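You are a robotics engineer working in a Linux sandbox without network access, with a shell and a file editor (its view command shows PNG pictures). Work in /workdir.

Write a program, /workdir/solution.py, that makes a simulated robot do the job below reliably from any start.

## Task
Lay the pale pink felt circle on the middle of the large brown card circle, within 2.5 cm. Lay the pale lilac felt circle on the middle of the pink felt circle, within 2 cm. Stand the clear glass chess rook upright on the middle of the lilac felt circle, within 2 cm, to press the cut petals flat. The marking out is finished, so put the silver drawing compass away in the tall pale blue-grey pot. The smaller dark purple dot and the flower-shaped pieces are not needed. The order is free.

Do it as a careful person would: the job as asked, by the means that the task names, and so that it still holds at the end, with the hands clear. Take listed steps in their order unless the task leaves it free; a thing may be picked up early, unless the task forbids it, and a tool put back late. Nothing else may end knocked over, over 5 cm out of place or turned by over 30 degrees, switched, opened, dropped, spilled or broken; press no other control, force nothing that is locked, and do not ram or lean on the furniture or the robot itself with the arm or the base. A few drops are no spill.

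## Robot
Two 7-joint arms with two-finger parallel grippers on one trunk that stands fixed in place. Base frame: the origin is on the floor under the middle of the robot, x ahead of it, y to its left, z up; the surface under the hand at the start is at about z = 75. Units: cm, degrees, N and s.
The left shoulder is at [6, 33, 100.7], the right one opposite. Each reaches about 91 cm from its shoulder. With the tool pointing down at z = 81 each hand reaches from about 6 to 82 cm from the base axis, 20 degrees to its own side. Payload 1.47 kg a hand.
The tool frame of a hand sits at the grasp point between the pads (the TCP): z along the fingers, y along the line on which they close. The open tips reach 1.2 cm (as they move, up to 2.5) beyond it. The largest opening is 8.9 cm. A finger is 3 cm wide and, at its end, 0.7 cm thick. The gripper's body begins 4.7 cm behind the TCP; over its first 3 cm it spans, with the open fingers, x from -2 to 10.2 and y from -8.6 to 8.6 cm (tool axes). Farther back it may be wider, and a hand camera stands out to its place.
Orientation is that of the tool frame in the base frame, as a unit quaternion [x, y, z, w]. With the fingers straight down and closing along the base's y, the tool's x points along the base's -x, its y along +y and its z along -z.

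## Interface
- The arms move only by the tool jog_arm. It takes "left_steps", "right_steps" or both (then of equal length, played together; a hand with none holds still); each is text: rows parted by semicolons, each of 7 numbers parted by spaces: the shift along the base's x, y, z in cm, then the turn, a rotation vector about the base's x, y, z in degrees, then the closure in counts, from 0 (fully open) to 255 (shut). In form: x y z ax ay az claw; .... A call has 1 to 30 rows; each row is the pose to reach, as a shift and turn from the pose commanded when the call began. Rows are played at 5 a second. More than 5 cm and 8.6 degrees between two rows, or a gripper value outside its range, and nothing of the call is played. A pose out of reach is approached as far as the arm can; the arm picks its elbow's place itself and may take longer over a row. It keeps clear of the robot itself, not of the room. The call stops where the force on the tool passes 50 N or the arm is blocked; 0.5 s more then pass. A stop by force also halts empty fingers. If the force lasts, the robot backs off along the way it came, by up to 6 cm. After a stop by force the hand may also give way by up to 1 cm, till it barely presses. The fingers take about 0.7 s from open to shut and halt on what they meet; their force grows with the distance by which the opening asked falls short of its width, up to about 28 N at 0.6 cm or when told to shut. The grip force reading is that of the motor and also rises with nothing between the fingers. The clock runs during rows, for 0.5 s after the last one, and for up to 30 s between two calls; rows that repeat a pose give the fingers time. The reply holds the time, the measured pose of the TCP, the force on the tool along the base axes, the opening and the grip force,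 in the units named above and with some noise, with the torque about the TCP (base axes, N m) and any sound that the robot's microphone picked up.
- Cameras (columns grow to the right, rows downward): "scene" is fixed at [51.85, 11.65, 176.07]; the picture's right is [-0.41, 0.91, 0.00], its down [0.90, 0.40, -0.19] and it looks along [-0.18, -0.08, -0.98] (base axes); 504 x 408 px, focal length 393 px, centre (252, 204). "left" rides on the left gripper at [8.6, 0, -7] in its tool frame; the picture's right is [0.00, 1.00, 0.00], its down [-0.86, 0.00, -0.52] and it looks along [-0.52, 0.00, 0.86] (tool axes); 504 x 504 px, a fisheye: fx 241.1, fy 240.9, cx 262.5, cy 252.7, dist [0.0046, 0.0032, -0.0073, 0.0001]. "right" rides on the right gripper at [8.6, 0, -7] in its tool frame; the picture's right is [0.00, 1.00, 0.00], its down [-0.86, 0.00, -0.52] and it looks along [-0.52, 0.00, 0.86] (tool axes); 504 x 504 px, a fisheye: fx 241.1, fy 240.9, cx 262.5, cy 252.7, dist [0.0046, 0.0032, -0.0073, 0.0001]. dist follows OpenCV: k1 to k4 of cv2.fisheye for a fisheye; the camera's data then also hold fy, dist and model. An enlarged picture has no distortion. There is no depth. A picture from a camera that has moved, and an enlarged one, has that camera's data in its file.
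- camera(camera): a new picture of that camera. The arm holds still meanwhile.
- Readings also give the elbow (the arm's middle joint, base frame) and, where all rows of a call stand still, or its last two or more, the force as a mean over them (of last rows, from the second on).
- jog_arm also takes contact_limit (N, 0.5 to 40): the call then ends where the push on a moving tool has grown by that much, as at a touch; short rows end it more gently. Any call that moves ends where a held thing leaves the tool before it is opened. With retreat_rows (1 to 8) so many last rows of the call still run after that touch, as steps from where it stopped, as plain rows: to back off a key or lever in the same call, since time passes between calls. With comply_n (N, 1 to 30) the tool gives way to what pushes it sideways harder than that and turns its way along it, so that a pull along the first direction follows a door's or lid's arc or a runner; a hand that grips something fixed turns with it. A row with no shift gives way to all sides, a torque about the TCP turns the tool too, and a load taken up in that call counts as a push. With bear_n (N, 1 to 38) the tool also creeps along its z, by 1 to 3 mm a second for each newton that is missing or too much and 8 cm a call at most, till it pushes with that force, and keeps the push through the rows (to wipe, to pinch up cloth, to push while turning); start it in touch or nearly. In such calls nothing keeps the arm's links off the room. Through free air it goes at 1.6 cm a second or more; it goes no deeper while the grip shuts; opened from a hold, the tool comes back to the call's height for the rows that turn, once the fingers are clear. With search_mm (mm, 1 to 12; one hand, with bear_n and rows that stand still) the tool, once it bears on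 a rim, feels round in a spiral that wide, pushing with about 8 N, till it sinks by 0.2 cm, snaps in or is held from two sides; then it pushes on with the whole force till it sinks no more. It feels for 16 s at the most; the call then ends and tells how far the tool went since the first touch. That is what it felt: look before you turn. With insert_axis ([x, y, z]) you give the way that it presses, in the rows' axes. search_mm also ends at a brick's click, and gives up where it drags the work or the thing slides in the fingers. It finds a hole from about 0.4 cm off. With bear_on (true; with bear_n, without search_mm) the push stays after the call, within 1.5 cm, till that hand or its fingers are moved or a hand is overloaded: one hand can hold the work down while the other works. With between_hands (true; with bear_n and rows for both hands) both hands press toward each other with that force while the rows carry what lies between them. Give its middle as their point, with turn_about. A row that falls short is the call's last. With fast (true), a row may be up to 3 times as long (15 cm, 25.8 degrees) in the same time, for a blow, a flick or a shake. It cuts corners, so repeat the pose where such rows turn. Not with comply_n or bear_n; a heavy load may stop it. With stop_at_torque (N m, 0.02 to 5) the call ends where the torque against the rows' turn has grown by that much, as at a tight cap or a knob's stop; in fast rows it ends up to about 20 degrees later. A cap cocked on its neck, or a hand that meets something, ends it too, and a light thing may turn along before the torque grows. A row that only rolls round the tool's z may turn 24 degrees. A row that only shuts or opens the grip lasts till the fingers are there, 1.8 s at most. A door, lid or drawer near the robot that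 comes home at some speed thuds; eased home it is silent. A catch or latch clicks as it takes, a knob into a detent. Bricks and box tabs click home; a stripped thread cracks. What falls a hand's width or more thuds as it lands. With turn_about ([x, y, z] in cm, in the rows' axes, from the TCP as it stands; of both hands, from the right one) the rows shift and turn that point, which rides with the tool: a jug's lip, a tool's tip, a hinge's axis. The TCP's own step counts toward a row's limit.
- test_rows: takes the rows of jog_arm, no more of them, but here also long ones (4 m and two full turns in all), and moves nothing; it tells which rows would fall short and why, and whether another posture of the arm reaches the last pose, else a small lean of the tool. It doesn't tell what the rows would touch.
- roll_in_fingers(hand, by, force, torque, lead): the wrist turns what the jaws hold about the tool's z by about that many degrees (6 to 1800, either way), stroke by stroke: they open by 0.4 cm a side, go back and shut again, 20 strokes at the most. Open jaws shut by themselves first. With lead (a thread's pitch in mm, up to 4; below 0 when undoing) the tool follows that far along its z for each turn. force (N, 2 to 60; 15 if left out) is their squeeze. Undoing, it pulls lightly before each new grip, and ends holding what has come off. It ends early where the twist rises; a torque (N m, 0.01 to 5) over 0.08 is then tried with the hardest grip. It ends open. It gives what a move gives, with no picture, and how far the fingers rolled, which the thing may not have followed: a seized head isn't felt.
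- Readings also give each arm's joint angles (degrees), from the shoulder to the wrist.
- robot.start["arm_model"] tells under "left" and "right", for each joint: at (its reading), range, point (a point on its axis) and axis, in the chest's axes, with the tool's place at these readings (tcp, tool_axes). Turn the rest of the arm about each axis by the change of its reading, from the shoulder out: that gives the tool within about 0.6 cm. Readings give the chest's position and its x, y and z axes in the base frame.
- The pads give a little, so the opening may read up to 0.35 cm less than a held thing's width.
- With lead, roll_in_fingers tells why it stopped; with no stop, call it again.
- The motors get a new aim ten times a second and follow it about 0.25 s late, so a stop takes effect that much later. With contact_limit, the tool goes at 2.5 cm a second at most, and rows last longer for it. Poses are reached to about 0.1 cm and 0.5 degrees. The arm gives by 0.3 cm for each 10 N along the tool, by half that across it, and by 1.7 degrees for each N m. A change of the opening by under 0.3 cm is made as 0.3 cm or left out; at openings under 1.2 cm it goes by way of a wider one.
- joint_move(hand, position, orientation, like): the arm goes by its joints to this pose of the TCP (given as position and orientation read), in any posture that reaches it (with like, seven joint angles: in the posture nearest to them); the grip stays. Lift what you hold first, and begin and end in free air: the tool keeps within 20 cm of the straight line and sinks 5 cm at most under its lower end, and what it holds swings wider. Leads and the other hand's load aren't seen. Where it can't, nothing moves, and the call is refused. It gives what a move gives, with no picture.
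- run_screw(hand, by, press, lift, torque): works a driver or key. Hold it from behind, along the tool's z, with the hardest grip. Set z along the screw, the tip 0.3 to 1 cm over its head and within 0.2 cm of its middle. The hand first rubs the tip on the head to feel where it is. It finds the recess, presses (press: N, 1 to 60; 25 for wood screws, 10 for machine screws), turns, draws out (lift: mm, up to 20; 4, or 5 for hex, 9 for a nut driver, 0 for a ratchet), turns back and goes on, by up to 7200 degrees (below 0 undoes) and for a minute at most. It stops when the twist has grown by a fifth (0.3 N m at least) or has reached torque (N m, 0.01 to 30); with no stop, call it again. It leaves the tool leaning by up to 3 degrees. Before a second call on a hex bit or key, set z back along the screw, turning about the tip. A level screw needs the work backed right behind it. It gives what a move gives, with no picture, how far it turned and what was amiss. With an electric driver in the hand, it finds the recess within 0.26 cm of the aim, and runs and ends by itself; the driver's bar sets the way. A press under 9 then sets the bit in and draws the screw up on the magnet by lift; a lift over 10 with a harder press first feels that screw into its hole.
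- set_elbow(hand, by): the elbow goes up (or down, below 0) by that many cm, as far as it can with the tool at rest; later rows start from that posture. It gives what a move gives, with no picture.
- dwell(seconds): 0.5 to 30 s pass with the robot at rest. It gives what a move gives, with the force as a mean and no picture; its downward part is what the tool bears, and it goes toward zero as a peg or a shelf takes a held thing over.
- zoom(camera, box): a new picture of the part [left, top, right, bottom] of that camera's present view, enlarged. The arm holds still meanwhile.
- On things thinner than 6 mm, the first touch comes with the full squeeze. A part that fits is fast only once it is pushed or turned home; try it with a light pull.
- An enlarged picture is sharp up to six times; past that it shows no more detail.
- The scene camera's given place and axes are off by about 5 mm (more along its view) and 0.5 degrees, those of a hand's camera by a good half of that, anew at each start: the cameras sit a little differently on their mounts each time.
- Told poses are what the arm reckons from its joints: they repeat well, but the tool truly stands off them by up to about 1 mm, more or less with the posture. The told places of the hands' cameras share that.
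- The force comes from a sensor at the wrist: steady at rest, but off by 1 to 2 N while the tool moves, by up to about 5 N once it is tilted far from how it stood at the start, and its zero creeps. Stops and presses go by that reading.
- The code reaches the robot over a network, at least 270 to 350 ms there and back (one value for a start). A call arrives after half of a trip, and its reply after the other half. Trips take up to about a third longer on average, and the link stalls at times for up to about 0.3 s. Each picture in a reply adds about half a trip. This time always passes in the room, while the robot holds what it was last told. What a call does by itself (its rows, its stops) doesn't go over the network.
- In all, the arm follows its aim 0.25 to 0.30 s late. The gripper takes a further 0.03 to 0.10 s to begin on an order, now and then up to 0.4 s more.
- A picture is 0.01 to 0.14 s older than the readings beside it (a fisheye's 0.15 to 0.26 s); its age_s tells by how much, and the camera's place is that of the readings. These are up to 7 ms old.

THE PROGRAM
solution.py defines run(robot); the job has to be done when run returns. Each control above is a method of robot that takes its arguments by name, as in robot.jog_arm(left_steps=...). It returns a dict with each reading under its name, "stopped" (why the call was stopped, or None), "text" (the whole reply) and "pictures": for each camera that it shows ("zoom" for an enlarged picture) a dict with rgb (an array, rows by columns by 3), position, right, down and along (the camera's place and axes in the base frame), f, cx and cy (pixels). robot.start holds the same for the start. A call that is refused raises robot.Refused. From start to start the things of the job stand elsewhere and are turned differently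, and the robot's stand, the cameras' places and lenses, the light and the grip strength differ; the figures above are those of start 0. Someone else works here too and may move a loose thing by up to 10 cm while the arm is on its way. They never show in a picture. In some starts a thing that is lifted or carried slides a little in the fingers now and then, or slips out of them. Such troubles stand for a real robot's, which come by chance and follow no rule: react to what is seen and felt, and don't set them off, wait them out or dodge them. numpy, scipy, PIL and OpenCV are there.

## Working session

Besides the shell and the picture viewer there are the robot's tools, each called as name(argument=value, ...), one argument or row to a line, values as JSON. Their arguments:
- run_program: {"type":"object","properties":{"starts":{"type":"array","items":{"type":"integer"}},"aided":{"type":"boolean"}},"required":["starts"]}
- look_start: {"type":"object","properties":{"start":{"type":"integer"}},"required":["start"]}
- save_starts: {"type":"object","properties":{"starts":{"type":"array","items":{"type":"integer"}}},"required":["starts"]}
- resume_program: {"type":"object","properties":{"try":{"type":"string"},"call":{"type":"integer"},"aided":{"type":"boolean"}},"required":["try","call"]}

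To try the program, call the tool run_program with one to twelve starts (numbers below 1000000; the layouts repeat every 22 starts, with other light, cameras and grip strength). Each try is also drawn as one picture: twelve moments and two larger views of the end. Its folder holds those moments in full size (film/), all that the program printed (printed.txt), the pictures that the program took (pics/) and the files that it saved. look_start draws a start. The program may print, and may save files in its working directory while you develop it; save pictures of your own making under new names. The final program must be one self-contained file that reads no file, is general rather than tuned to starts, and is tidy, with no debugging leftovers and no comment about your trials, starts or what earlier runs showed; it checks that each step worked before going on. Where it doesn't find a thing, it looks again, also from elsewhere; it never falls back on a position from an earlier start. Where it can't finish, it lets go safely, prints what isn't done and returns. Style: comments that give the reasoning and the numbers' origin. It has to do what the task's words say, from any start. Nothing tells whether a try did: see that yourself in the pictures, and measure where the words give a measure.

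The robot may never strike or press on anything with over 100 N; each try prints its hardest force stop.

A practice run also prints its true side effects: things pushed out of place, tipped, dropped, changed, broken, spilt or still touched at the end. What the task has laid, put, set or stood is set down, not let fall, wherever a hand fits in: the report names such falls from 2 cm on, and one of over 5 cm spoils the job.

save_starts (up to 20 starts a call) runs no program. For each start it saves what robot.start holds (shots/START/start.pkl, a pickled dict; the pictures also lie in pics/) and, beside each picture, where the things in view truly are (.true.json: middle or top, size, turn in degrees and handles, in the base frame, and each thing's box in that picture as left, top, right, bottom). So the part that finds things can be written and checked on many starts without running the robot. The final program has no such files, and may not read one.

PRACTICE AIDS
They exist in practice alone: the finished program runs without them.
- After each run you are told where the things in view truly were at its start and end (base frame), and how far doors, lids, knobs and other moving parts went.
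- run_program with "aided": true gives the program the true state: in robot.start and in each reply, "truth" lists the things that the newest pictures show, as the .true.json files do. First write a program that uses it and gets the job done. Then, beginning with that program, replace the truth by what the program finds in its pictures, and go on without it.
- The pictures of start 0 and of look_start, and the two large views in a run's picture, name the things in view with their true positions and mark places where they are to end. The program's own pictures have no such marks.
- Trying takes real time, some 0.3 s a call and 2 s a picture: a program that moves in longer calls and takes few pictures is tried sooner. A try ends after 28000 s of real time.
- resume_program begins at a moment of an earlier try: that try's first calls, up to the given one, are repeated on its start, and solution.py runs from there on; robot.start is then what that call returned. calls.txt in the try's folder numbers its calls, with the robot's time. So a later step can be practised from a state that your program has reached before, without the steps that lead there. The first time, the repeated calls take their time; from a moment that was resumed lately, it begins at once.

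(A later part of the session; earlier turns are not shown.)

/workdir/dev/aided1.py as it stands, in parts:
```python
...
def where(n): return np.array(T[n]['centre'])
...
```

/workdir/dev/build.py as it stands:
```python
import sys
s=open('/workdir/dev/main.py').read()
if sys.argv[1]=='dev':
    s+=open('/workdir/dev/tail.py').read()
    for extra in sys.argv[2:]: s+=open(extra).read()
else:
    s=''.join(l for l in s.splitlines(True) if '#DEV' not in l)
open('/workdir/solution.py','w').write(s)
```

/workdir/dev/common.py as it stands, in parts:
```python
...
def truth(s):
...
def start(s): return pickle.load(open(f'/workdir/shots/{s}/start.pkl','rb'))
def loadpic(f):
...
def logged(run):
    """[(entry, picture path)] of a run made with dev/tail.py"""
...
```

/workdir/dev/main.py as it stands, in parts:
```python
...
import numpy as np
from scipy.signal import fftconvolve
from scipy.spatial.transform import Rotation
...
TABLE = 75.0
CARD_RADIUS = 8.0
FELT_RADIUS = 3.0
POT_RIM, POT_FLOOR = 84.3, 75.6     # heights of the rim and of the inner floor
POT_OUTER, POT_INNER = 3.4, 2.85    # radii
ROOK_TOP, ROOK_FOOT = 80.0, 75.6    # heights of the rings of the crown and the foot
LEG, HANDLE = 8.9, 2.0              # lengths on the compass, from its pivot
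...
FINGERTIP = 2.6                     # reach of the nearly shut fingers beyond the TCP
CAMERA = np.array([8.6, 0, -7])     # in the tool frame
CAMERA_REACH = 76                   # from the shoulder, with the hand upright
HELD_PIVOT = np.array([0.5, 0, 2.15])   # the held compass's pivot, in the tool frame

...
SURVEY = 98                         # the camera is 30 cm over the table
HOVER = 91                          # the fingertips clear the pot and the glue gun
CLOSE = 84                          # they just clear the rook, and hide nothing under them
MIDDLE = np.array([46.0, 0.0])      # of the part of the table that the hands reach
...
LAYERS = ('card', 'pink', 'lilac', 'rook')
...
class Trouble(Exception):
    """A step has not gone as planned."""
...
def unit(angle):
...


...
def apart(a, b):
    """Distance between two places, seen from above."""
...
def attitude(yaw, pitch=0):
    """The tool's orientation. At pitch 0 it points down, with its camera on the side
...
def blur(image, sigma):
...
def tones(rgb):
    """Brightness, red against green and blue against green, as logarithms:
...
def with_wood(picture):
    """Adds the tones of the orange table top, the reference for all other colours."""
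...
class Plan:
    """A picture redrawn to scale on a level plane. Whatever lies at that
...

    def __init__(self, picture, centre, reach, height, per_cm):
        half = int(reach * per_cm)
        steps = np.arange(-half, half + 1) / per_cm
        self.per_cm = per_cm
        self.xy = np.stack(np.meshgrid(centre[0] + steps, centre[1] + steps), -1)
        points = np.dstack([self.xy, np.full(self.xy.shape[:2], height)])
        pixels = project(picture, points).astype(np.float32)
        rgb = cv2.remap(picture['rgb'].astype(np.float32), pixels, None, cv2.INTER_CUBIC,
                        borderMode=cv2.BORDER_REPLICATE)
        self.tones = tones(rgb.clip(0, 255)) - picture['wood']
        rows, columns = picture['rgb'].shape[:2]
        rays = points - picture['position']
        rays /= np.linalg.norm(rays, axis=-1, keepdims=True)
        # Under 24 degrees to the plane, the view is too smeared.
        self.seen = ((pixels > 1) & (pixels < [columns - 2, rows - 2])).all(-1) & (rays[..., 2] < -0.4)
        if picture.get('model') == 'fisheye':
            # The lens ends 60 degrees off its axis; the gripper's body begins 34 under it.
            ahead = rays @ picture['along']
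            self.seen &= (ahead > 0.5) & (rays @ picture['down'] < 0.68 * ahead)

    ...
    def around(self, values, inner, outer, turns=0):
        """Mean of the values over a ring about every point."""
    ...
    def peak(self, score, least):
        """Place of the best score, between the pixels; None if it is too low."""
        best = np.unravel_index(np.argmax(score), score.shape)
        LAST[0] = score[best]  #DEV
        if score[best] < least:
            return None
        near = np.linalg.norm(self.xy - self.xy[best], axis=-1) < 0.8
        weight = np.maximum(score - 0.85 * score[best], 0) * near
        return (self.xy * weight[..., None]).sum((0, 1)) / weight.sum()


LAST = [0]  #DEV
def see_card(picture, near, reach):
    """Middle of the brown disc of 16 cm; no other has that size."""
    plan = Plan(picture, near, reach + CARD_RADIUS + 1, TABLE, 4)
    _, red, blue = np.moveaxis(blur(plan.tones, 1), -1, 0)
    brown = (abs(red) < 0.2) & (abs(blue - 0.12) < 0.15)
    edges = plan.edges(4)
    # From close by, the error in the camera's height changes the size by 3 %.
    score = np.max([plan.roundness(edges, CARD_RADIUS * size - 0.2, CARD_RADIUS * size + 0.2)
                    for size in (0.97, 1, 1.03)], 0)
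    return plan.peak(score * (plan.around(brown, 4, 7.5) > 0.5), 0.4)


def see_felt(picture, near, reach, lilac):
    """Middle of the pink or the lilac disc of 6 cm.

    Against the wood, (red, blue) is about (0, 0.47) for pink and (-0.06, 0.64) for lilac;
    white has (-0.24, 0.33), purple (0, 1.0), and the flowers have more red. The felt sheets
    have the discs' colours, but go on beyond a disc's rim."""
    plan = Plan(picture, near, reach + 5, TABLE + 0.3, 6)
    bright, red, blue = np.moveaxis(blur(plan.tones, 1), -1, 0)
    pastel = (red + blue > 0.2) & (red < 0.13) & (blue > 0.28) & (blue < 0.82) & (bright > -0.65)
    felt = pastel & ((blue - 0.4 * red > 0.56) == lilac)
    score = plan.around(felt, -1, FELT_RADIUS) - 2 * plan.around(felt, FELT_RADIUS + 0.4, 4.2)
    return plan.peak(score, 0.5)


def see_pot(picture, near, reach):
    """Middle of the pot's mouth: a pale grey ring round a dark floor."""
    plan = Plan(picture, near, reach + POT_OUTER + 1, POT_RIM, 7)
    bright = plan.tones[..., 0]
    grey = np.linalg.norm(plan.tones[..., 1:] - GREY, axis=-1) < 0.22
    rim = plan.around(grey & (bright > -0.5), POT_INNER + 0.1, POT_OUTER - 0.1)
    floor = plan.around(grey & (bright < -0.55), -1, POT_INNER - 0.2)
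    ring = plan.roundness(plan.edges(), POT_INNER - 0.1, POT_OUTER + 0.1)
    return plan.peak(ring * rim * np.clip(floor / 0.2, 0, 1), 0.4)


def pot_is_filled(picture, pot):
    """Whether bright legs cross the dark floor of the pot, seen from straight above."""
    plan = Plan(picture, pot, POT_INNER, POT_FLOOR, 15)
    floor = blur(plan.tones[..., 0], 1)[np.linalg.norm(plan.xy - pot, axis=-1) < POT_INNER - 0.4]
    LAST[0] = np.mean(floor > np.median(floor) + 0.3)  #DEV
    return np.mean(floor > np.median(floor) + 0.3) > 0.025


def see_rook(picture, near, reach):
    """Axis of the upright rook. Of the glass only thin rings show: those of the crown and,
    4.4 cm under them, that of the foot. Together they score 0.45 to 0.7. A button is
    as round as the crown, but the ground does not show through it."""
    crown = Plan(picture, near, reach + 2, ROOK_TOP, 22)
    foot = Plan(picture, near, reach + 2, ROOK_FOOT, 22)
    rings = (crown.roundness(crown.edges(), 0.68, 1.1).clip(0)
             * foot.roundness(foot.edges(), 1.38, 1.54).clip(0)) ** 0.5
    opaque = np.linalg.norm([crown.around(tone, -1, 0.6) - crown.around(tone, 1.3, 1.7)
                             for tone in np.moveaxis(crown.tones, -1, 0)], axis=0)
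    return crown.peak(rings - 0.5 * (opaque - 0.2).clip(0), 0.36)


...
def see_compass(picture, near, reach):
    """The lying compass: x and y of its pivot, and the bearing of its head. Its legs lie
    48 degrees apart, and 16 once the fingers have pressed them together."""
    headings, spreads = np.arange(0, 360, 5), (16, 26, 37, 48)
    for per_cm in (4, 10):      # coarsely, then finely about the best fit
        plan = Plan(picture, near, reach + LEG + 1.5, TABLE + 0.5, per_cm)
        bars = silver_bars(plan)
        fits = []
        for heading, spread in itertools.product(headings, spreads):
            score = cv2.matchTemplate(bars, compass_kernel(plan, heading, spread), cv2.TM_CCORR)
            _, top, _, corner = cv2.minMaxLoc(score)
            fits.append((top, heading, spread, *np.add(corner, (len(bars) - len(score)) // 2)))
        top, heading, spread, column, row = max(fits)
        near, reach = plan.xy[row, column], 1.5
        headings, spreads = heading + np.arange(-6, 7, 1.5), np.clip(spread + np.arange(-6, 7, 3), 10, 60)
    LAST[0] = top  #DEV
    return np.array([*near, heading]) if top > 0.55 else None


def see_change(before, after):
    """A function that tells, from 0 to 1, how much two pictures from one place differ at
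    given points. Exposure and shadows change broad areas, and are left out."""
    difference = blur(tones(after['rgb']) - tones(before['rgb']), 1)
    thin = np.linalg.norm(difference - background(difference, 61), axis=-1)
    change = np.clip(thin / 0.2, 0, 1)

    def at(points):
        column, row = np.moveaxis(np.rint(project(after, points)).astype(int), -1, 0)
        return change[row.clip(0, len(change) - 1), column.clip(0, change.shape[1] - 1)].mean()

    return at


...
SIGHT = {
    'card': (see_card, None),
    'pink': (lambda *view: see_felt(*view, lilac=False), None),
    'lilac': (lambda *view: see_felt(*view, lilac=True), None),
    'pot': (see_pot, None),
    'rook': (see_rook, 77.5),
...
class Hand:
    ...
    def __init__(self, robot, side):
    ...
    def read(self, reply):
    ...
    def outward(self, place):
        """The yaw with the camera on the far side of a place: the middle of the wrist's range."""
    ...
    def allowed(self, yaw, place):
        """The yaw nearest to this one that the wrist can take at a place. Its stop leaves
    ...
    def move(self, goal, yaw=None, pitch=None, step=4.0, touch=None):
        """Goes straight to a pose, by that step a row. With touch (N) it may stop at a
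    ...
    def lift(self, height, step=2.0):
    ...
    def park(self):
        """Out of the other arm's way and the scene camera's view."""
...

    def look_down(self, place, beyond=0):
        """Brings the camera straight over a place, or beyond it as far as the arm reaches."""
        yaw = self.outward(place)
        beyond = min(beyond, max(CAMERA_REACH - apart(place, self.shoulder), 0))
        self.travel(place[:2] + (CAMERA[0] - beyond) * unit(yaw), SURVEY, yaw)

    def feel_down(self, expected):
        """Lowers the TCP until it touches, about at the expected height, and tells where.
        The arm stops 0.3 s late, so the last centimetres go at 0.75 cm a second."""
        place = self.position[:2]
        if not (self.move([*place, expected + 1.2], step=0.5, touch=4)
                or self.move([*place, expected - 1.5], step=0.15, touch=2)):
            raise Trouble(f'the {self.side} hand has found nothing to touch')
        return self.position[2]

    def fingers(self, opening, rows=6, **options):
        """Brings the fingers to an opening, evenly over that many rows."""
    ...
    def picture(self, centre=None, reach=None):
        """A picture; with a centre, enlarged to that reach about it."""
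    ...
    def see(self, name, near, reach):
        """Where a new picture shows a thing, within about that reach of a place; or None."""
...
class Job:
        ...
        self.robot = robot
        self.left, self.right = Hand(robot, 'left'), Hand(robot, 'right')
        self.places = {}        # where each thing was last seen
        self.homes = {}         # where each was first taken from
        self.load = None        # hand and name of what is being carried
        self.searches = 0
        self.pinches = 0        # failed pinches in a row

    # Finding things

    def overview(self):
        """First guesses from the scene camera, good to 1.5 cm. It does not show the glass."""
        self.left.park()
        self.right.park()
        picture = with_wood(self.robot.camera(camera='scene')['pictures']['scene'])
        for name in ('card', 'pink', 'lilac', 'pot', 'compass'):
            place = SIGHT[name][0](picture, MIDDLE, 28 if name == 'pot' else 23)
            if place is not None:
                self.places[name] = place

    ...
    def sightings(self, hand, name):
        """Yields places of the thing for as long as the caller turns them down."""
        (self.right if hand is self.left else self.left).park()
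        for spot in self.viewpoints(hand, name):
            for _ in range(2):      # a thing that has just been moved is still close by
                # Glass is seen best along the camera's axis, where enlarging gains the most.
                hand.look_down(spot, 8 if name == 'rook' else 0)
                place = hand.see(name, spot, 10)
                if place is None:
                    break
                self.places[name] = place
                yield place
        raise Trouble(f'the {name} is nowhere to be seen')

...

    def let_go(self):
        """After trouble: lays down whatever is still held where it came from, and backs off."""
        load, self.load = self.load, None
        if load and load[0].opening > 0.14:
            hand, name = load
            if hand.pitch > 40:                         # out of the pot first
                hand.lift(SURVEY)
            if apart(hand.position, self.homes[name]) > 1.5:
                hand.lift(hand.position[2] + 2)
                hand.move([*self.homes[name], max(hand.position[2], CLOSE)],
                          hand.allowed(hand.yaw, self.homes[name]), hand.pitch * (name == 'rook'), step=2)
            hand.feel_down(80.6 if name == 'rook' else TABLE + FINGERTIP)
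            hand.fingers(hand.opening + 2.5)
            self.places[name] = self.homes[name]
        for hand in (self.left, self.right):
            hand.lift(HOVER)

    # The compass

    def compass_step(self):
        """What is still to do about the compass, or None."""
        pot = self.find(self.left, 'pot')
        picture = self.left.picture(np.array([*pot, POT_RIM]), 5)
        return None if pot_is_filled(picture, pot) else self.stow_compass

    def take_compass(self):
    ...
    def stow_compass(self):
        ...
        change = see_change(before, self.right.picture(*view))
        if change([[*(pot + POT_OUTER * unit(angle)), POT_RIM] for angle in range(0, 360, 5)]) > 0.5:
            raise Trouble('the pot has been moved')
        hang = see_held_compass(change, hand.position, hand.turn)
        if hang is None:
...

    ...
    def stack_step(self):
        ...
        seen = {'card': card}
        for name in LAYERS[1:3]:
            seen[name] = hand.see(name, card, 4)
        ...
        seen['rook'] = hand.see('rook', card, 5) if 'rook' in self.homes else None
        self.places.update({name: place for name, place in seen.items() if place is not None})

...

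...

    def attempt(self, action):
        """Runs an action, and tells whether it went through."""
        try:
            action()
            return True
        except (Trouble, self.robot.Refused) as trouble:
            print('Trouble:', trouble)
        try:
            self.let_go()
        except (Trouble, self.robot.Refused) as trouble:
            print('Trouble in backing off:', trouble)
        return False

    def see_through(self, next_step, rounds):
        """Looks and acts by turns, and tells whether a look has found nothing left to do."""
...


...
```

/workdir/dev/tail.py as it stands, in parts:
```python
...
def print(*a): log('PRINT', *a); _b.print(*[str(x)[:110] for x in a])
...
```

View /workdir/view/m.png

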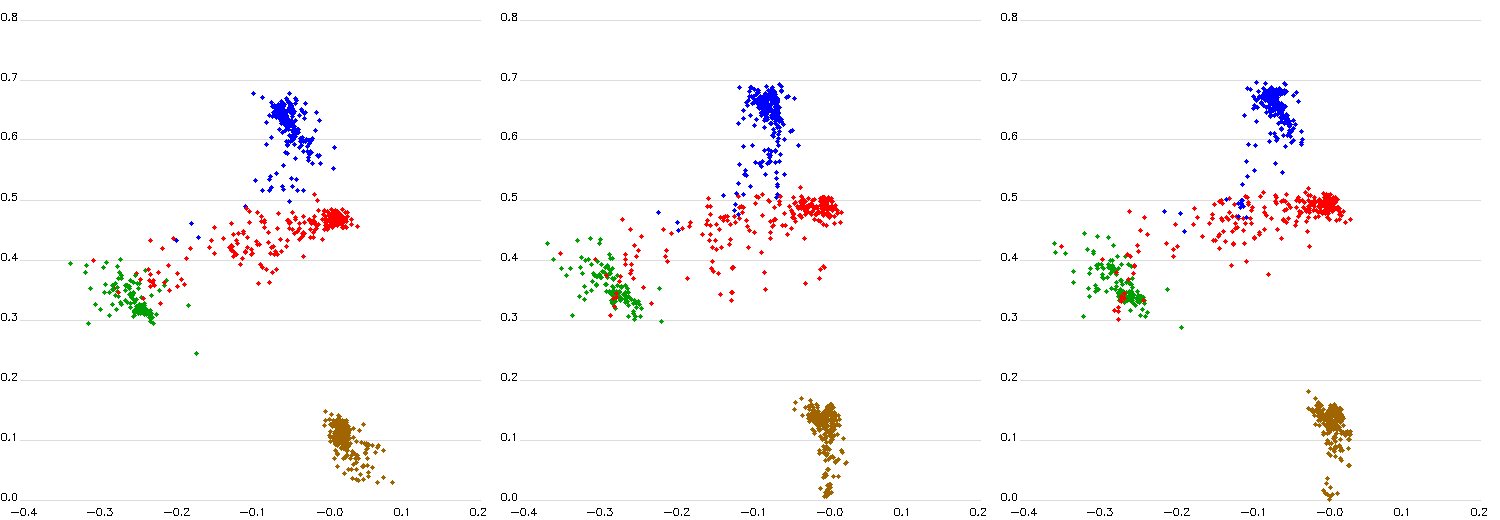

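```bash
cd /workdir/dev; python3 - <<'EOF'
s=open('main.py').read()
def rep(a,b,n=1):
    global s
    assert s.count(a)==n,(a,s.count(a))
    s=s.replace(a,b)
rep('''    def __init__(self, picture, centre, reach, height, per_cm):
        half = int(reach * per_cm)
        steps = np.arange(-half, half + 1) / per_cm
        self.per_cm = per_cm
        self.xy = np.stack(np.meshgrid(centre[0] + steps, centre[1] + steps), -1)
''','''    def __init__(self, picture, centre, reach, margin, height, per_cm):
        half = int((reach + margin) * per_cm)
        steps = np.arange(-half, half + 1) / per_cm
        self.per_cm = per_cm
        self.xy = np.stack(np.meshgrid(centre[0] + steps, centre[1] + steps), -1)
        self.within = (abs(self.xy - centre[:2]) <= reach).all(-1)
''')
rep('''        """Place of the best score, between the pixels; None if it is too low."""
        best = np.unravel_index(np.argmax(score), score.shape)
        LAST[0] = score[best]  #DEV
        if score[best] < least:
            return None
''','''        """Place of the highest summit within reach, between the pixels; None if it is too low."""
        summits = score * (self.within & (score == maximum_filter(score, self.per_cm)))
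        best = np.unravel_index(np.argmax(summits), score.shape)
        LAST[0] = summits[best]  #DEV
        if summits[best] < least:
            return None
''')
rep("from scipy.signal import","from scipy.ndimage import maximum_filter\nfrom scipy.signal import")
rep("reach + CARD_RADIUS + 1, TABLE","reach, CARD_RADIUS + 1, TABLE")
rep("reach + POT_OUTER + 1, POT_RIM","reach, POT_OUTER + 1, POT_RIM")
rep("Plan(picture, pot, POT_INNER, POT_FLOOR, 15)","Plan(picture, pot, POT_INNER, 0, POT_FLOOR, 15)")
rep("reach + 2, ROOK_","reach, 2, ROOK_",2)
rep("reach + LEG + 1.5, TABLE","reach, LEG + 1.5, TABLE")
a=s.index('    Against the wood, (red, blue) is about'); b=s.index('def see_pot')
s=s[:a]+'''    Against the wood, (red, blue) is about (0, 0.47) for pink and (-0.06, 0.64) for lilac;
    purple has (0, 1.0), and the flowers have more red. Under the lamp, pink may burn out to
    white and lilac fade toward pink. So the two classes overlap, and of two discs in view
    the more violet one counts as the lilac. The white dot is too small, and the felt
    sheets go on beyond a disc's rim."""
    plan = Plan(picture, near, reach, 4.5, TABLE + 0.3, 6)
    bright, red, blue = np.moveaxis(blur(plan.tones, 1), -1, 0)
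    white = np.percentile(tones(picture['rgb'])[..., 0], 99.9) - picture['wood'][0]
    tinted = (red + blue > 0.2) & (bright > -0.65)
    pale = (tinted | (bright > white - 0.09)) & (red < 0.13) & (blue > 0.25) & (blue < 0.82)
    violet = blue - 0.4 * red
    felt = pale * np.clip((violet - 0.42 if lilac else 0.62 - violet) / 0.14, 0, 1)
    score = plan.around(felt, 1.2, FELT_RADIUS) - 2 * plan.around(felt, FELT_RADIUS + 0.4, 4.2)
    return plan.peak(score, 0.48)


'''+s[b:]
rep('''    difference = blur(tones(after['rgb']) - tones(before['rgb']), 1)
''','''    # The arm settles by a few pixels between the two, so they are first laid on each other.
    old, new = (cv2.cvtColor(picture['rgb'], cv2.COLOR_RGB2GRAY) for picture in (before, after))
    corners = cv2.goodFeaturesToTrack(old, 200, 0.01, 12)
    warp, _ = cv2.estimateAffine2D(corners, cv2.calcOpticalFlowPyrLK(old, new, corners, None)[0],
                                   ransacReprojThreshold=1)
    aligned = cv2.warpAffine(before['rgb'], warp, new.shape[::-1], borderMode=cv2.BORDER_REPLICATE)
    difference = blur(tones(after['rgb']) - tones(aligned), 1)
''')
rep('''        if change([[*(pot + POT_OUTER * unit(angle)), POT_RIM] for angle in range(0, 360, 5)]) > 0.5:
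            raise Trouble('the pot has been moved')
''','')
a=s.index('    def look_down'); b=s.index('    def feel_down')
s=s[:a]+'''    def look_down(self, place):
        """Brings the camera straight over a place. With the hand leaning by 30 degrees it
        looks along its axis, where it sees best; close to the shoulder there is no room for that."""
        yaw = self.outward(place)
        pitch = float(np.clip(2 * (apart(place, self.shoulder) - 26), 0, 30))
        goal = np.array([*place[:2], SURVEY + 7]) - attitude(yaw, pitch).apply(CAMERA)
        self.lift(HOVER)
        self.claw = 0       # wide open, the fingers hide the least
        self.move(goal, yaw, pitch)

'''+s[b:]
rep('''                # Glass is seen best along the camera's axis, where enlarging gains the most.
                hand.look_down(spot, 8 if name == 'rook' else 0)
''','''                hand.look_down(spot)
''')
rep("CAMERA_REACH = 76                   # from the shoulder, with the hand upright\n","CAMERA_REACH = 78                   # from the shoulder, looking down\n")
rep("MIDDLE, 28 if name == 'pot' else 23)","MIDDLE, 34)")
rep('''        (self.right if hand is self.left else self.left).park()
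        for spot''','''        self.make_way(hand)
        for spot''')
rep('''    # Finding things
''','''    def make_way(self, hand):
        (self.right if hand is self.left else self.left).park()

    # Finding things
''')
a=s.index('    def let_go'); b=s.index('    # The compass\n')
s=s[:a]+'''    def let_go(self):
        """Lays down whatever is still held after trouble, where it came from, and backs off."""
        if self.load is None:
            return
        hand, name = self.load
        if hand.opening > 0.14:
            home = self.homes[name]
            self.make_way(hand)
            if apart(hand.position, home) > 1.5:
                # The compass goes back over the pot's rim; the others stay low.
                hand.lift(SURVEY if name == 'compass' else CLOSE)
                hand.move([*home, hand.position[2]], hand.allowed(hand.yaw, home),
                          hand.pitch if name == 'rook' else 0, step=2)
            hand.feel_down(ROOK_TOP + 0.6 if name == 'rook' else TABLE + FINGERTIP)
            hand.fingers(hand.opening + 2.5)
            self.places[name] = home
        self.load = None
        hand.lift(HOVER)

'''+s[b:]
a=s.index("        for name in LAYERS[1:3]:"); b=s.index("        self.places.update(")
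s=s[:a]+'''        for name in LAYERS[1:]:
            brought = name in self.places and apart(self.places[name], card) < 14
            seen[name] = hand.see(name, card, 5) if brought else None
        if seen['lilac'] is not None and apart(self.places.get('pink', MIDDLE), seen['lilac']) < 4:
            seen['pink'] = self.places.get('pink')      # covered, so where it was last seen
'''+s[b:]
a=s.index("    def attempt"); b=s.index("    def see_through")
s=s[:a]+'''    def attempt(self, action):
        """Runs an action with empty hands, and tells whether it went through."""
        try:
            self.let_go()
            action()
        except (Trouble, self.robot.Refused) as trouble:
            print('Trouble:', trouble)
            return False
        return True

'''+s[b:]
rep('''        self.right.park()
        hand.move([*(pot - CAMERA[0] * ahead), SURVEY + 2], pitch=0)
''','''        self.right.park()
        hand.lift(SURVEY)
''')
open('main.py','w').write(s)
EOF
cat > t11.py <<'EOF'
from common import *; import main as M, os, glob, sys, time
N={'card':'large card circle','pink':'pink felt circle','lilac':'lilac felt circle','pot':'pencil pot','compass':'drawing compass'}
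def pics():
    for s in sorted(map(int,os.listdir('/workdir/shots'))):
        T=truth(s); st=start(s)
        for cam in('scene','right'): yield 'st_'+cam,f'{s}',st['pictures'][cam],{k:v for k,v in T.items() if cam in v['boxes']},None
    for run in sorted(glob.glob('/workdir/runs/01[2-9]*')+glob.glob('/workdir/runs/0[2-9]*')):
        run=run.split('/')[-1]
        for e,f in logged(run):
            if 'zoom' not in f and e['truth']: yield ('scene' if 'scene' in f else 'hand'),run[9:]+'/'+str(e['n']),loadpic(f),e['truth'],e
for what in sys.argv[1:]:
    res={}
    for kind,name,p,T,e in pics():
        if kind=='hand' and not (e['tag']=='see_'+what or (what in('pink','lilac') and (e['tag'] in('see_pink','see_lilac') or name.startswith('10')))): continue
        near,reach=(M.MIDDLE,34) if kind!='hand' else (np.array(e['near']),e['reach']) if 'near' in e else (np.array([40,-10]),12)
        if kind=='hand' and what=='compass': continue
        t0=time.time(); r=M.SIGHT[what][0](M.with_wood(p),near,reach); sc=round(float(M.LAST[0]),2)
        c=np.array(T[N[what]]['centre'][:2]) if N[what] in T and T[N[what]]['centre'][2]<80.5 else None
        if c is not None and what=='compass': c=c+3.5*M.unit(T[N[what]]['yaw'])
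        if c is not None and abs(c-near).max()>reach: c=None
        if c is not None and what=='pink' and N['lilac'] in T and M.apart(c,T[N['lilac']]['centre'])<3: c=None
        k='none' if r is None and c is None else 'miss' if r is None else 'FALSE' if c is None or M.apart(r,c)>2.2 else 'ok'
        res.setdefault(kind,{}).setdefault(k,[]).append((sc,name,round(M.apart(r,c),1) if k=='ok' else None if r is None else np.round(r).tolist()))
    for t,d in res.items():
        o=d.get('ok',[]); n=d.get('none',[])
        print(what,t,'ok',len(o),[x[:2] for x in sorted(o)[:4]],'err',max([x[2] for x in o]+[0]),'| none',max([x[:2] for x in n]+[(0,'')]),'| miss',[x[:2] for x in d.get('miss',[])][:8],'| FALSE',len(d.get('FALSE',[])),d.get('FALSE',[])[:5])
    print('time',round(time.time()-t0,2))
EOF
python3 t11.py pink lilac card pot compass; python3 t7.py 012_start2 013_start4 013_start20 013_start21
```

```text
pink st_scene ok 42 [(0.69, '1015'), (0.79, '1020'), (0.8, '20'), (0.81, '1017')] err 1.8 | none (0, '') | miss [] | FALSE 0 []
pink st_right ok 41 [(0.72, '1019'), (0.74, '20'), (0.83, '19'), (0.84, '1017')] err 0.8 | none (0, '') | miss [] | FALSE 1 [(0.64, '1007', [30.0, -14.0])]
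pink scene ok 6 [(0.89, '20/5'), (0.92, '4/5'), (0.93, '2/5'), (0.94, '21/5')] err 1.4 | none (0, '') | miss [] | FALSE 0 []
pink hand ok 99 [(0.67, '1017/30'), (0.68, '1017/10'), (0.69, '20/9'), (0.7, '1009/23')] err 1.9 | none (0.46, '4/157') | miss [(0.26, '1009/34'), (0.25, '1009/35'), (0.4, '1017/28'), (0.39, '1017/34'), (0.46, '1017/35')] | FALSE 2 [(0.61, '1017/12', [40.0, -14.0]), (0.64, '1017/26', [40.0, -14.0])]
time 0.04
lilac st_scene ok 41 [(0.56, '1007'), (0.59, '6'), (0.63, '1009'), (0.67, '2')] err 2.0 | none (0, '') | miss [] | FALSE 1 [(0.69, '1006', [43.0, 26.0])]
lilac st_right ok 42 [(0.6, '1007'), (0.71, '1001'), (0.72, '1017'), (0.75, '1009')] err 0.8 | none (0, '') | miss [] | FALSE 0 []
lilac scene ok 6 [(0.85, '2/5'), (0.87, '4/5'), (0.89, '14/5'), (0.89, '7/5')] err 1.3 | none (0, '') | miss [] | FALSE 0 []
lilac hand ok 86 [(0.56, '1009/28'), (0.59, '1017/6'), (0.61, '1017/21'), (0.68, '1009/6')] err 1.1 | none (0.37, '20/98') | miss [(0.31, '1009/30'), (0.31, '1009/31'), (0.0, '1009/34'), (0.0, '1009/35'), (0.48, '1017/28'), (0.33, '1017/30'), (0.34, '1017/31'), (0.11, '1017/34')] | FALSE 2 [(0.57, '20/9', [40.0, -17.0]), (0.5, '20/12', [40.0, -18.0])]
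time 0.03
card st_scene ok 41 [(0.45, '20'), (0.59, '1009'), (0.61, '2'), (0.64, '1')] err 1.9 | none (0, '') | miss [(0.39, '11')] | FALSE 0 []
card st_right ok 42 [(0.56, '1020'), (0.58, '1010'), (0.59, '10'), (0.6, '1004')] err 1.1 | none (0, '') | miss [] | FALSE 0 []
card scene ok 6 [(0.59, '20/5'), (0.76, '14/5'), (0.76, '21/5'), (0.8, '7/5')] err 1.3 | none (0, '') | miss [] | FALSE 0 []
card hand ok 32 [(0.69, '2/79'), (0.7, '7/254'), (0.71, '14/83'), (0.76, '4/81')] err 0.5 | none (0, '') | miss [] | FALSE 0 []
time 0.46
pot st_scene ok 42 [(0.7, '20'), (0.73, '11'), (0.77, '21'), (0.82, '1')] err 1.7 | none (0, '') | miss [] | FALSE 0 []
pot st_right ok 0 [] err 0 | none (0, '') | miss [(0.1, '0'), (0.22, '1'), (0.11, '2'), (0.04, '3'), (0.04, '4'), (0.09, '5'), (0.15, '6'), (0.08, '7')] | FALSE 0 []
pot scene ok 6 [(0.67, '20/5'), (0.78, '21/5'), (0.83, '2/5'), (0.83, '4/5')] err 1.1 | none (0, '') | miss [] | FALSE 0 []
pot hand ok 22 [(0.71, '4/45'), (0.72, '2/43'), (0.74, '21/44'), (0.74, '7/45')] err 0.5 | none (0, '') | miss [] | FALSE 0 []
time 0.92
compass st_scene ok 41 [(0.55, '10'), (0.57, '1009'), (0.57, '17'), (0.58, '1006')] err 1.8 | none (0, '') | miss [(0.45, '11')] | FALSE 0 []
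compass st_right ok 23 [(0.57, '17'), (0.57, '8'), (0.58, '1008'), (0.58, '5')] err 0.8 | none (0, '') | miss [(0.52, '1'), (0.34, '3'), (0.55, '4'), (0.49, '7'), (0.48, '14'), (0.53, '15'), (0.48, '16'), (0.52, '18')] | FALSE 0 []
compass scene ok 6 [(0.63, '2/5'), (0.65, '21/5'), (0.66, '7/5'), (0.68, '14/5')] err 1.4 | none (0, '') | miss [] | FALSE 0 []
time 3.99
012_start2 (np.float64(-1.5), np.float64(0.0)) (np.float32(0.8841635), np.float64(0.30000000000000016)) [-3.18 -1.3   2.18] 66
013_start4 (np.float64(-3.0), np.float64(0.5)) (np.float32(0.98899245), np.float64(0.45000000000000007)) [-3.1  -1.04  2.11] 65
013_start20 (np.float64(-1.5), np.float64(0.5)) (np.float32(1.0454367), np.float64(0.45000000000000007)) [-2.86 -1.13  2.14] 65
013_start21 (np.float64(0.0), np.float64(0.25)) (np.float32(1.0493338), np.float64(-0.1499999999999999)) [-2.82 -1.18  2.23] 66
```

```bash
cd /workdir/dev; python3 - <<'EOF'
from common import *; import main as M
d={e['n']:(e,f) for e,f in logged('015_start1017')}
def show(name,p,T):
    p=M.with_wood(p); white=np.percentile(M.tones(p['rgb'])[...,0],99.9)-p['wood'][0]; o=[]
    for n in('pink felt circle','lilac felt circle','small white felt dot'):
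        if n not in T: continue
        c=np.array(T[n]['centre'][:2]); pl=M.Plan(p,c,1.2,0,75.1,6); t=np.median(pl.tones.reshape(-1,3),0); o.append('%s %s key %.2f'%(n[:5],t.round(2),t[2]-.4*t[1]))
    print(name,'white %.2f'%white,*o)
for n in (6,10,12,26,28,30): show(n,loadpic(d[n][1]),truth(1017))
for s,c in((1007,'right'),(1007,'scene'),(1015,'scene'),(1019,'right'),(20,'right'),(6,'scene')): show((s,c),start(s)['pictures'][c],truth(s))
EOF
```

```text
6 white 0.26 pink  [ 0.25 -0.22  0.33] key 0.41 lilac [ 0.08 -0.05  0.49] key 0.52 small [ 0.26 -0.23  0.32] key 0.41
10 white 0.38 pink  [ 0.32 -0.23  0.38] key 0.47 lilac [ 0.15 -0.08  0.53] key 0.56 small [ 0.37 -0.28  0.36] key 0.47
12 white 0.32 pink  [ 0.22 -0.19  0.37] key 0.44 lilac [ 0.07 -0.06  0.52] key 0.55 small [ 0.3  -0.26  0.35] key 0.45
26 white 0.38 pink  [ 0.3  -0.23  0.36] key 0.45 lilac [ 0.14 -0.08  0.51] key 0.55 small [ 0.35 -0.28  0.34] key 0.45
28 white 0.42 pink  [ 0.33 -0.24  0.38] key 0.48 lilac [ 0.17 -0.09  0.54] key 0.57 small [ 0.39 -0.29  0.36] key 0.48
30 white 0.35 pink  [ 0.29 -0.23  0.36] key 0.45 lilac [-1.15  0.05  0.49] key 0.46 small [ 0.34 -0.27  0.34] key 0.44
(1007, 'right') white 0.36 pink  [ 0.29 -0.23  0.36] key 0.46 lilac [ 0.17 -0.11  0.49] key 0.53 small [ 0.34 -0.27  0.34] key 0.45
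(1007, 'scene') white 0.58 pink  [ 0.39 -0.13  0.42] key 0.47 lilac [ 0.12 -0.17  0.44] key 0.51 small [-1.2  -0.15  0.32] key 0.38
(1015, 'scene') white 0.31 pink  [ 0.24 -0.22  0.42] key 0.51 lilac [ 0.03 -0.04  0.61] key 0.63 small [ 0.31 -0.28  0.36] key 0.47
(1019, 'right') white 0.35 pink  [ 0.18 -0.15  0.45] key 0.51 lilac [-0.02 -0.04  0.63] key 0.65 small [ 0.35 -0.31  0.38] key 0.50
(20, 'right') white 0.25 pink  [ 0.12 -0.1   0.48] key 0.52 lilac [-0.06 -0.05  0.65] key 0.67 small [ 0.25 -0.24  0.38] key 0.48
(6, 'scene') white 0.50 pink  [ 0.17 -0.    0.46] key 0.46 lilac [ 0.01 -0.07  0.62] key 0.65 small [ 0.46 -0.24  0.31] key 0.41
```

```bash
cd /workdir/dev; python3 - <<'EOF'
s=open('main.py').read()
a=s.index("    white = np.percentile("); b=s.index("    score = plan.around(felt")
s=s[:a]+'''    white = np.percentile(tones(picture['rgb'])[..., 0], 99.9) - picture['wood'][0]
    burnt = (bright > white - 0.16) & (red < -0.13) & (blue > 0.25)
    tinted = (red + blue > 0.2) & (red < 0.13) & (blue > 0.28) & (blue < 0.82) & (bright > -0.65)
    violet = blue - 0.4 * red
    if lilac:
        felt = np.where(burnt, 0.3, tinted * np.clip((violet - 0.42) / 0.13, 0, 1))
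    else:
        felt = np.where(burnt, 1, tinted * np.clip((0.6 - violet) / 0.12, 0, 1))
'''+s[b:]
open('main.py','w').write(s)
EOF
python3 t11.py pink lilac
```

```text
pink st_scene ok 42 [(0.76, '20'), (0.8, '4'), (0.82, '19'), (0.82, '6')] err 1.8 | none (0, '') | miss [] | FALSE 0 []
pink st_right ok 42 [(0.7, '1019'), (0.7, '20'), (0.83, '1012'), (0.86, '16')] err 0.8 | none (0, '') | miss [] | FALSE 0 []
pink scene ok 6 [(0.88, '20/5'), (0.89, '4/5'), (0.92, '2/5'), (0.92, '21/5')] err 1.4 | none (0, '') | miss [] | FALSE 0 []
pink hand ok 103 [(0.5, '1017/35'), (0.65, '20/9'), (0.72, '20/12'), (0.76, '1009/31')] err 1.8 | none (0.38, '4/157') | miss [(0.27, '1009/34'), (0.27, '1009/35'), (0.48, '1017/34')] | FALSE 0 []
time 0.04
lilac st_scene ok 41 [(0.56, '1007'), (0.59, '6'), (0.63, '1009'), (0.67, '2')] err 2.0 | none (0, '') | miss [] | FALSE 1 [(0.64, '1006', [43.0, 26.0])]
lilac st_right ok 42 [(0.66, '1007'), (0.73, '1001'), (0.77, '1017'), (0.78, '1009')] err 0.8 | none (0, '') | miss [] | FALSE 0 []
lilac scene ok 6 [(0.86, '2/5'), (0.87, '4/5'), (0.89, '14/5'), (0.9, '7/5')] err 1.3 | none (0, '') | miss [] | FALSE 0 []
lilac hand ok 86 [(0.57, '1009/28'), (0.63, '1017/6'), (0.66, '1017/21'), (0.73, '1009/6')] err 1.1 | none (0.37, '2/72') | miss [(0.33, '1009/30'), (0.33, '1009/31'), (0.04, '1009/34'), (0.04, '1009/35'), (0.48, '1017/28'), (0.36, '1017/30'), (0.37, '1017/31'), (0.13, '1017/34')] | FALSE 2 [(0.61, '20/9', [40.0, -17.0]), (0.53, '20/12', [40.0, -18.0])]
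time 0.04
```

```bash
cd /workdir; python3 dev/build.py dev; python3 -m pyflakes dev/main.py 2>/dev/null
```

```text
(no output)
```

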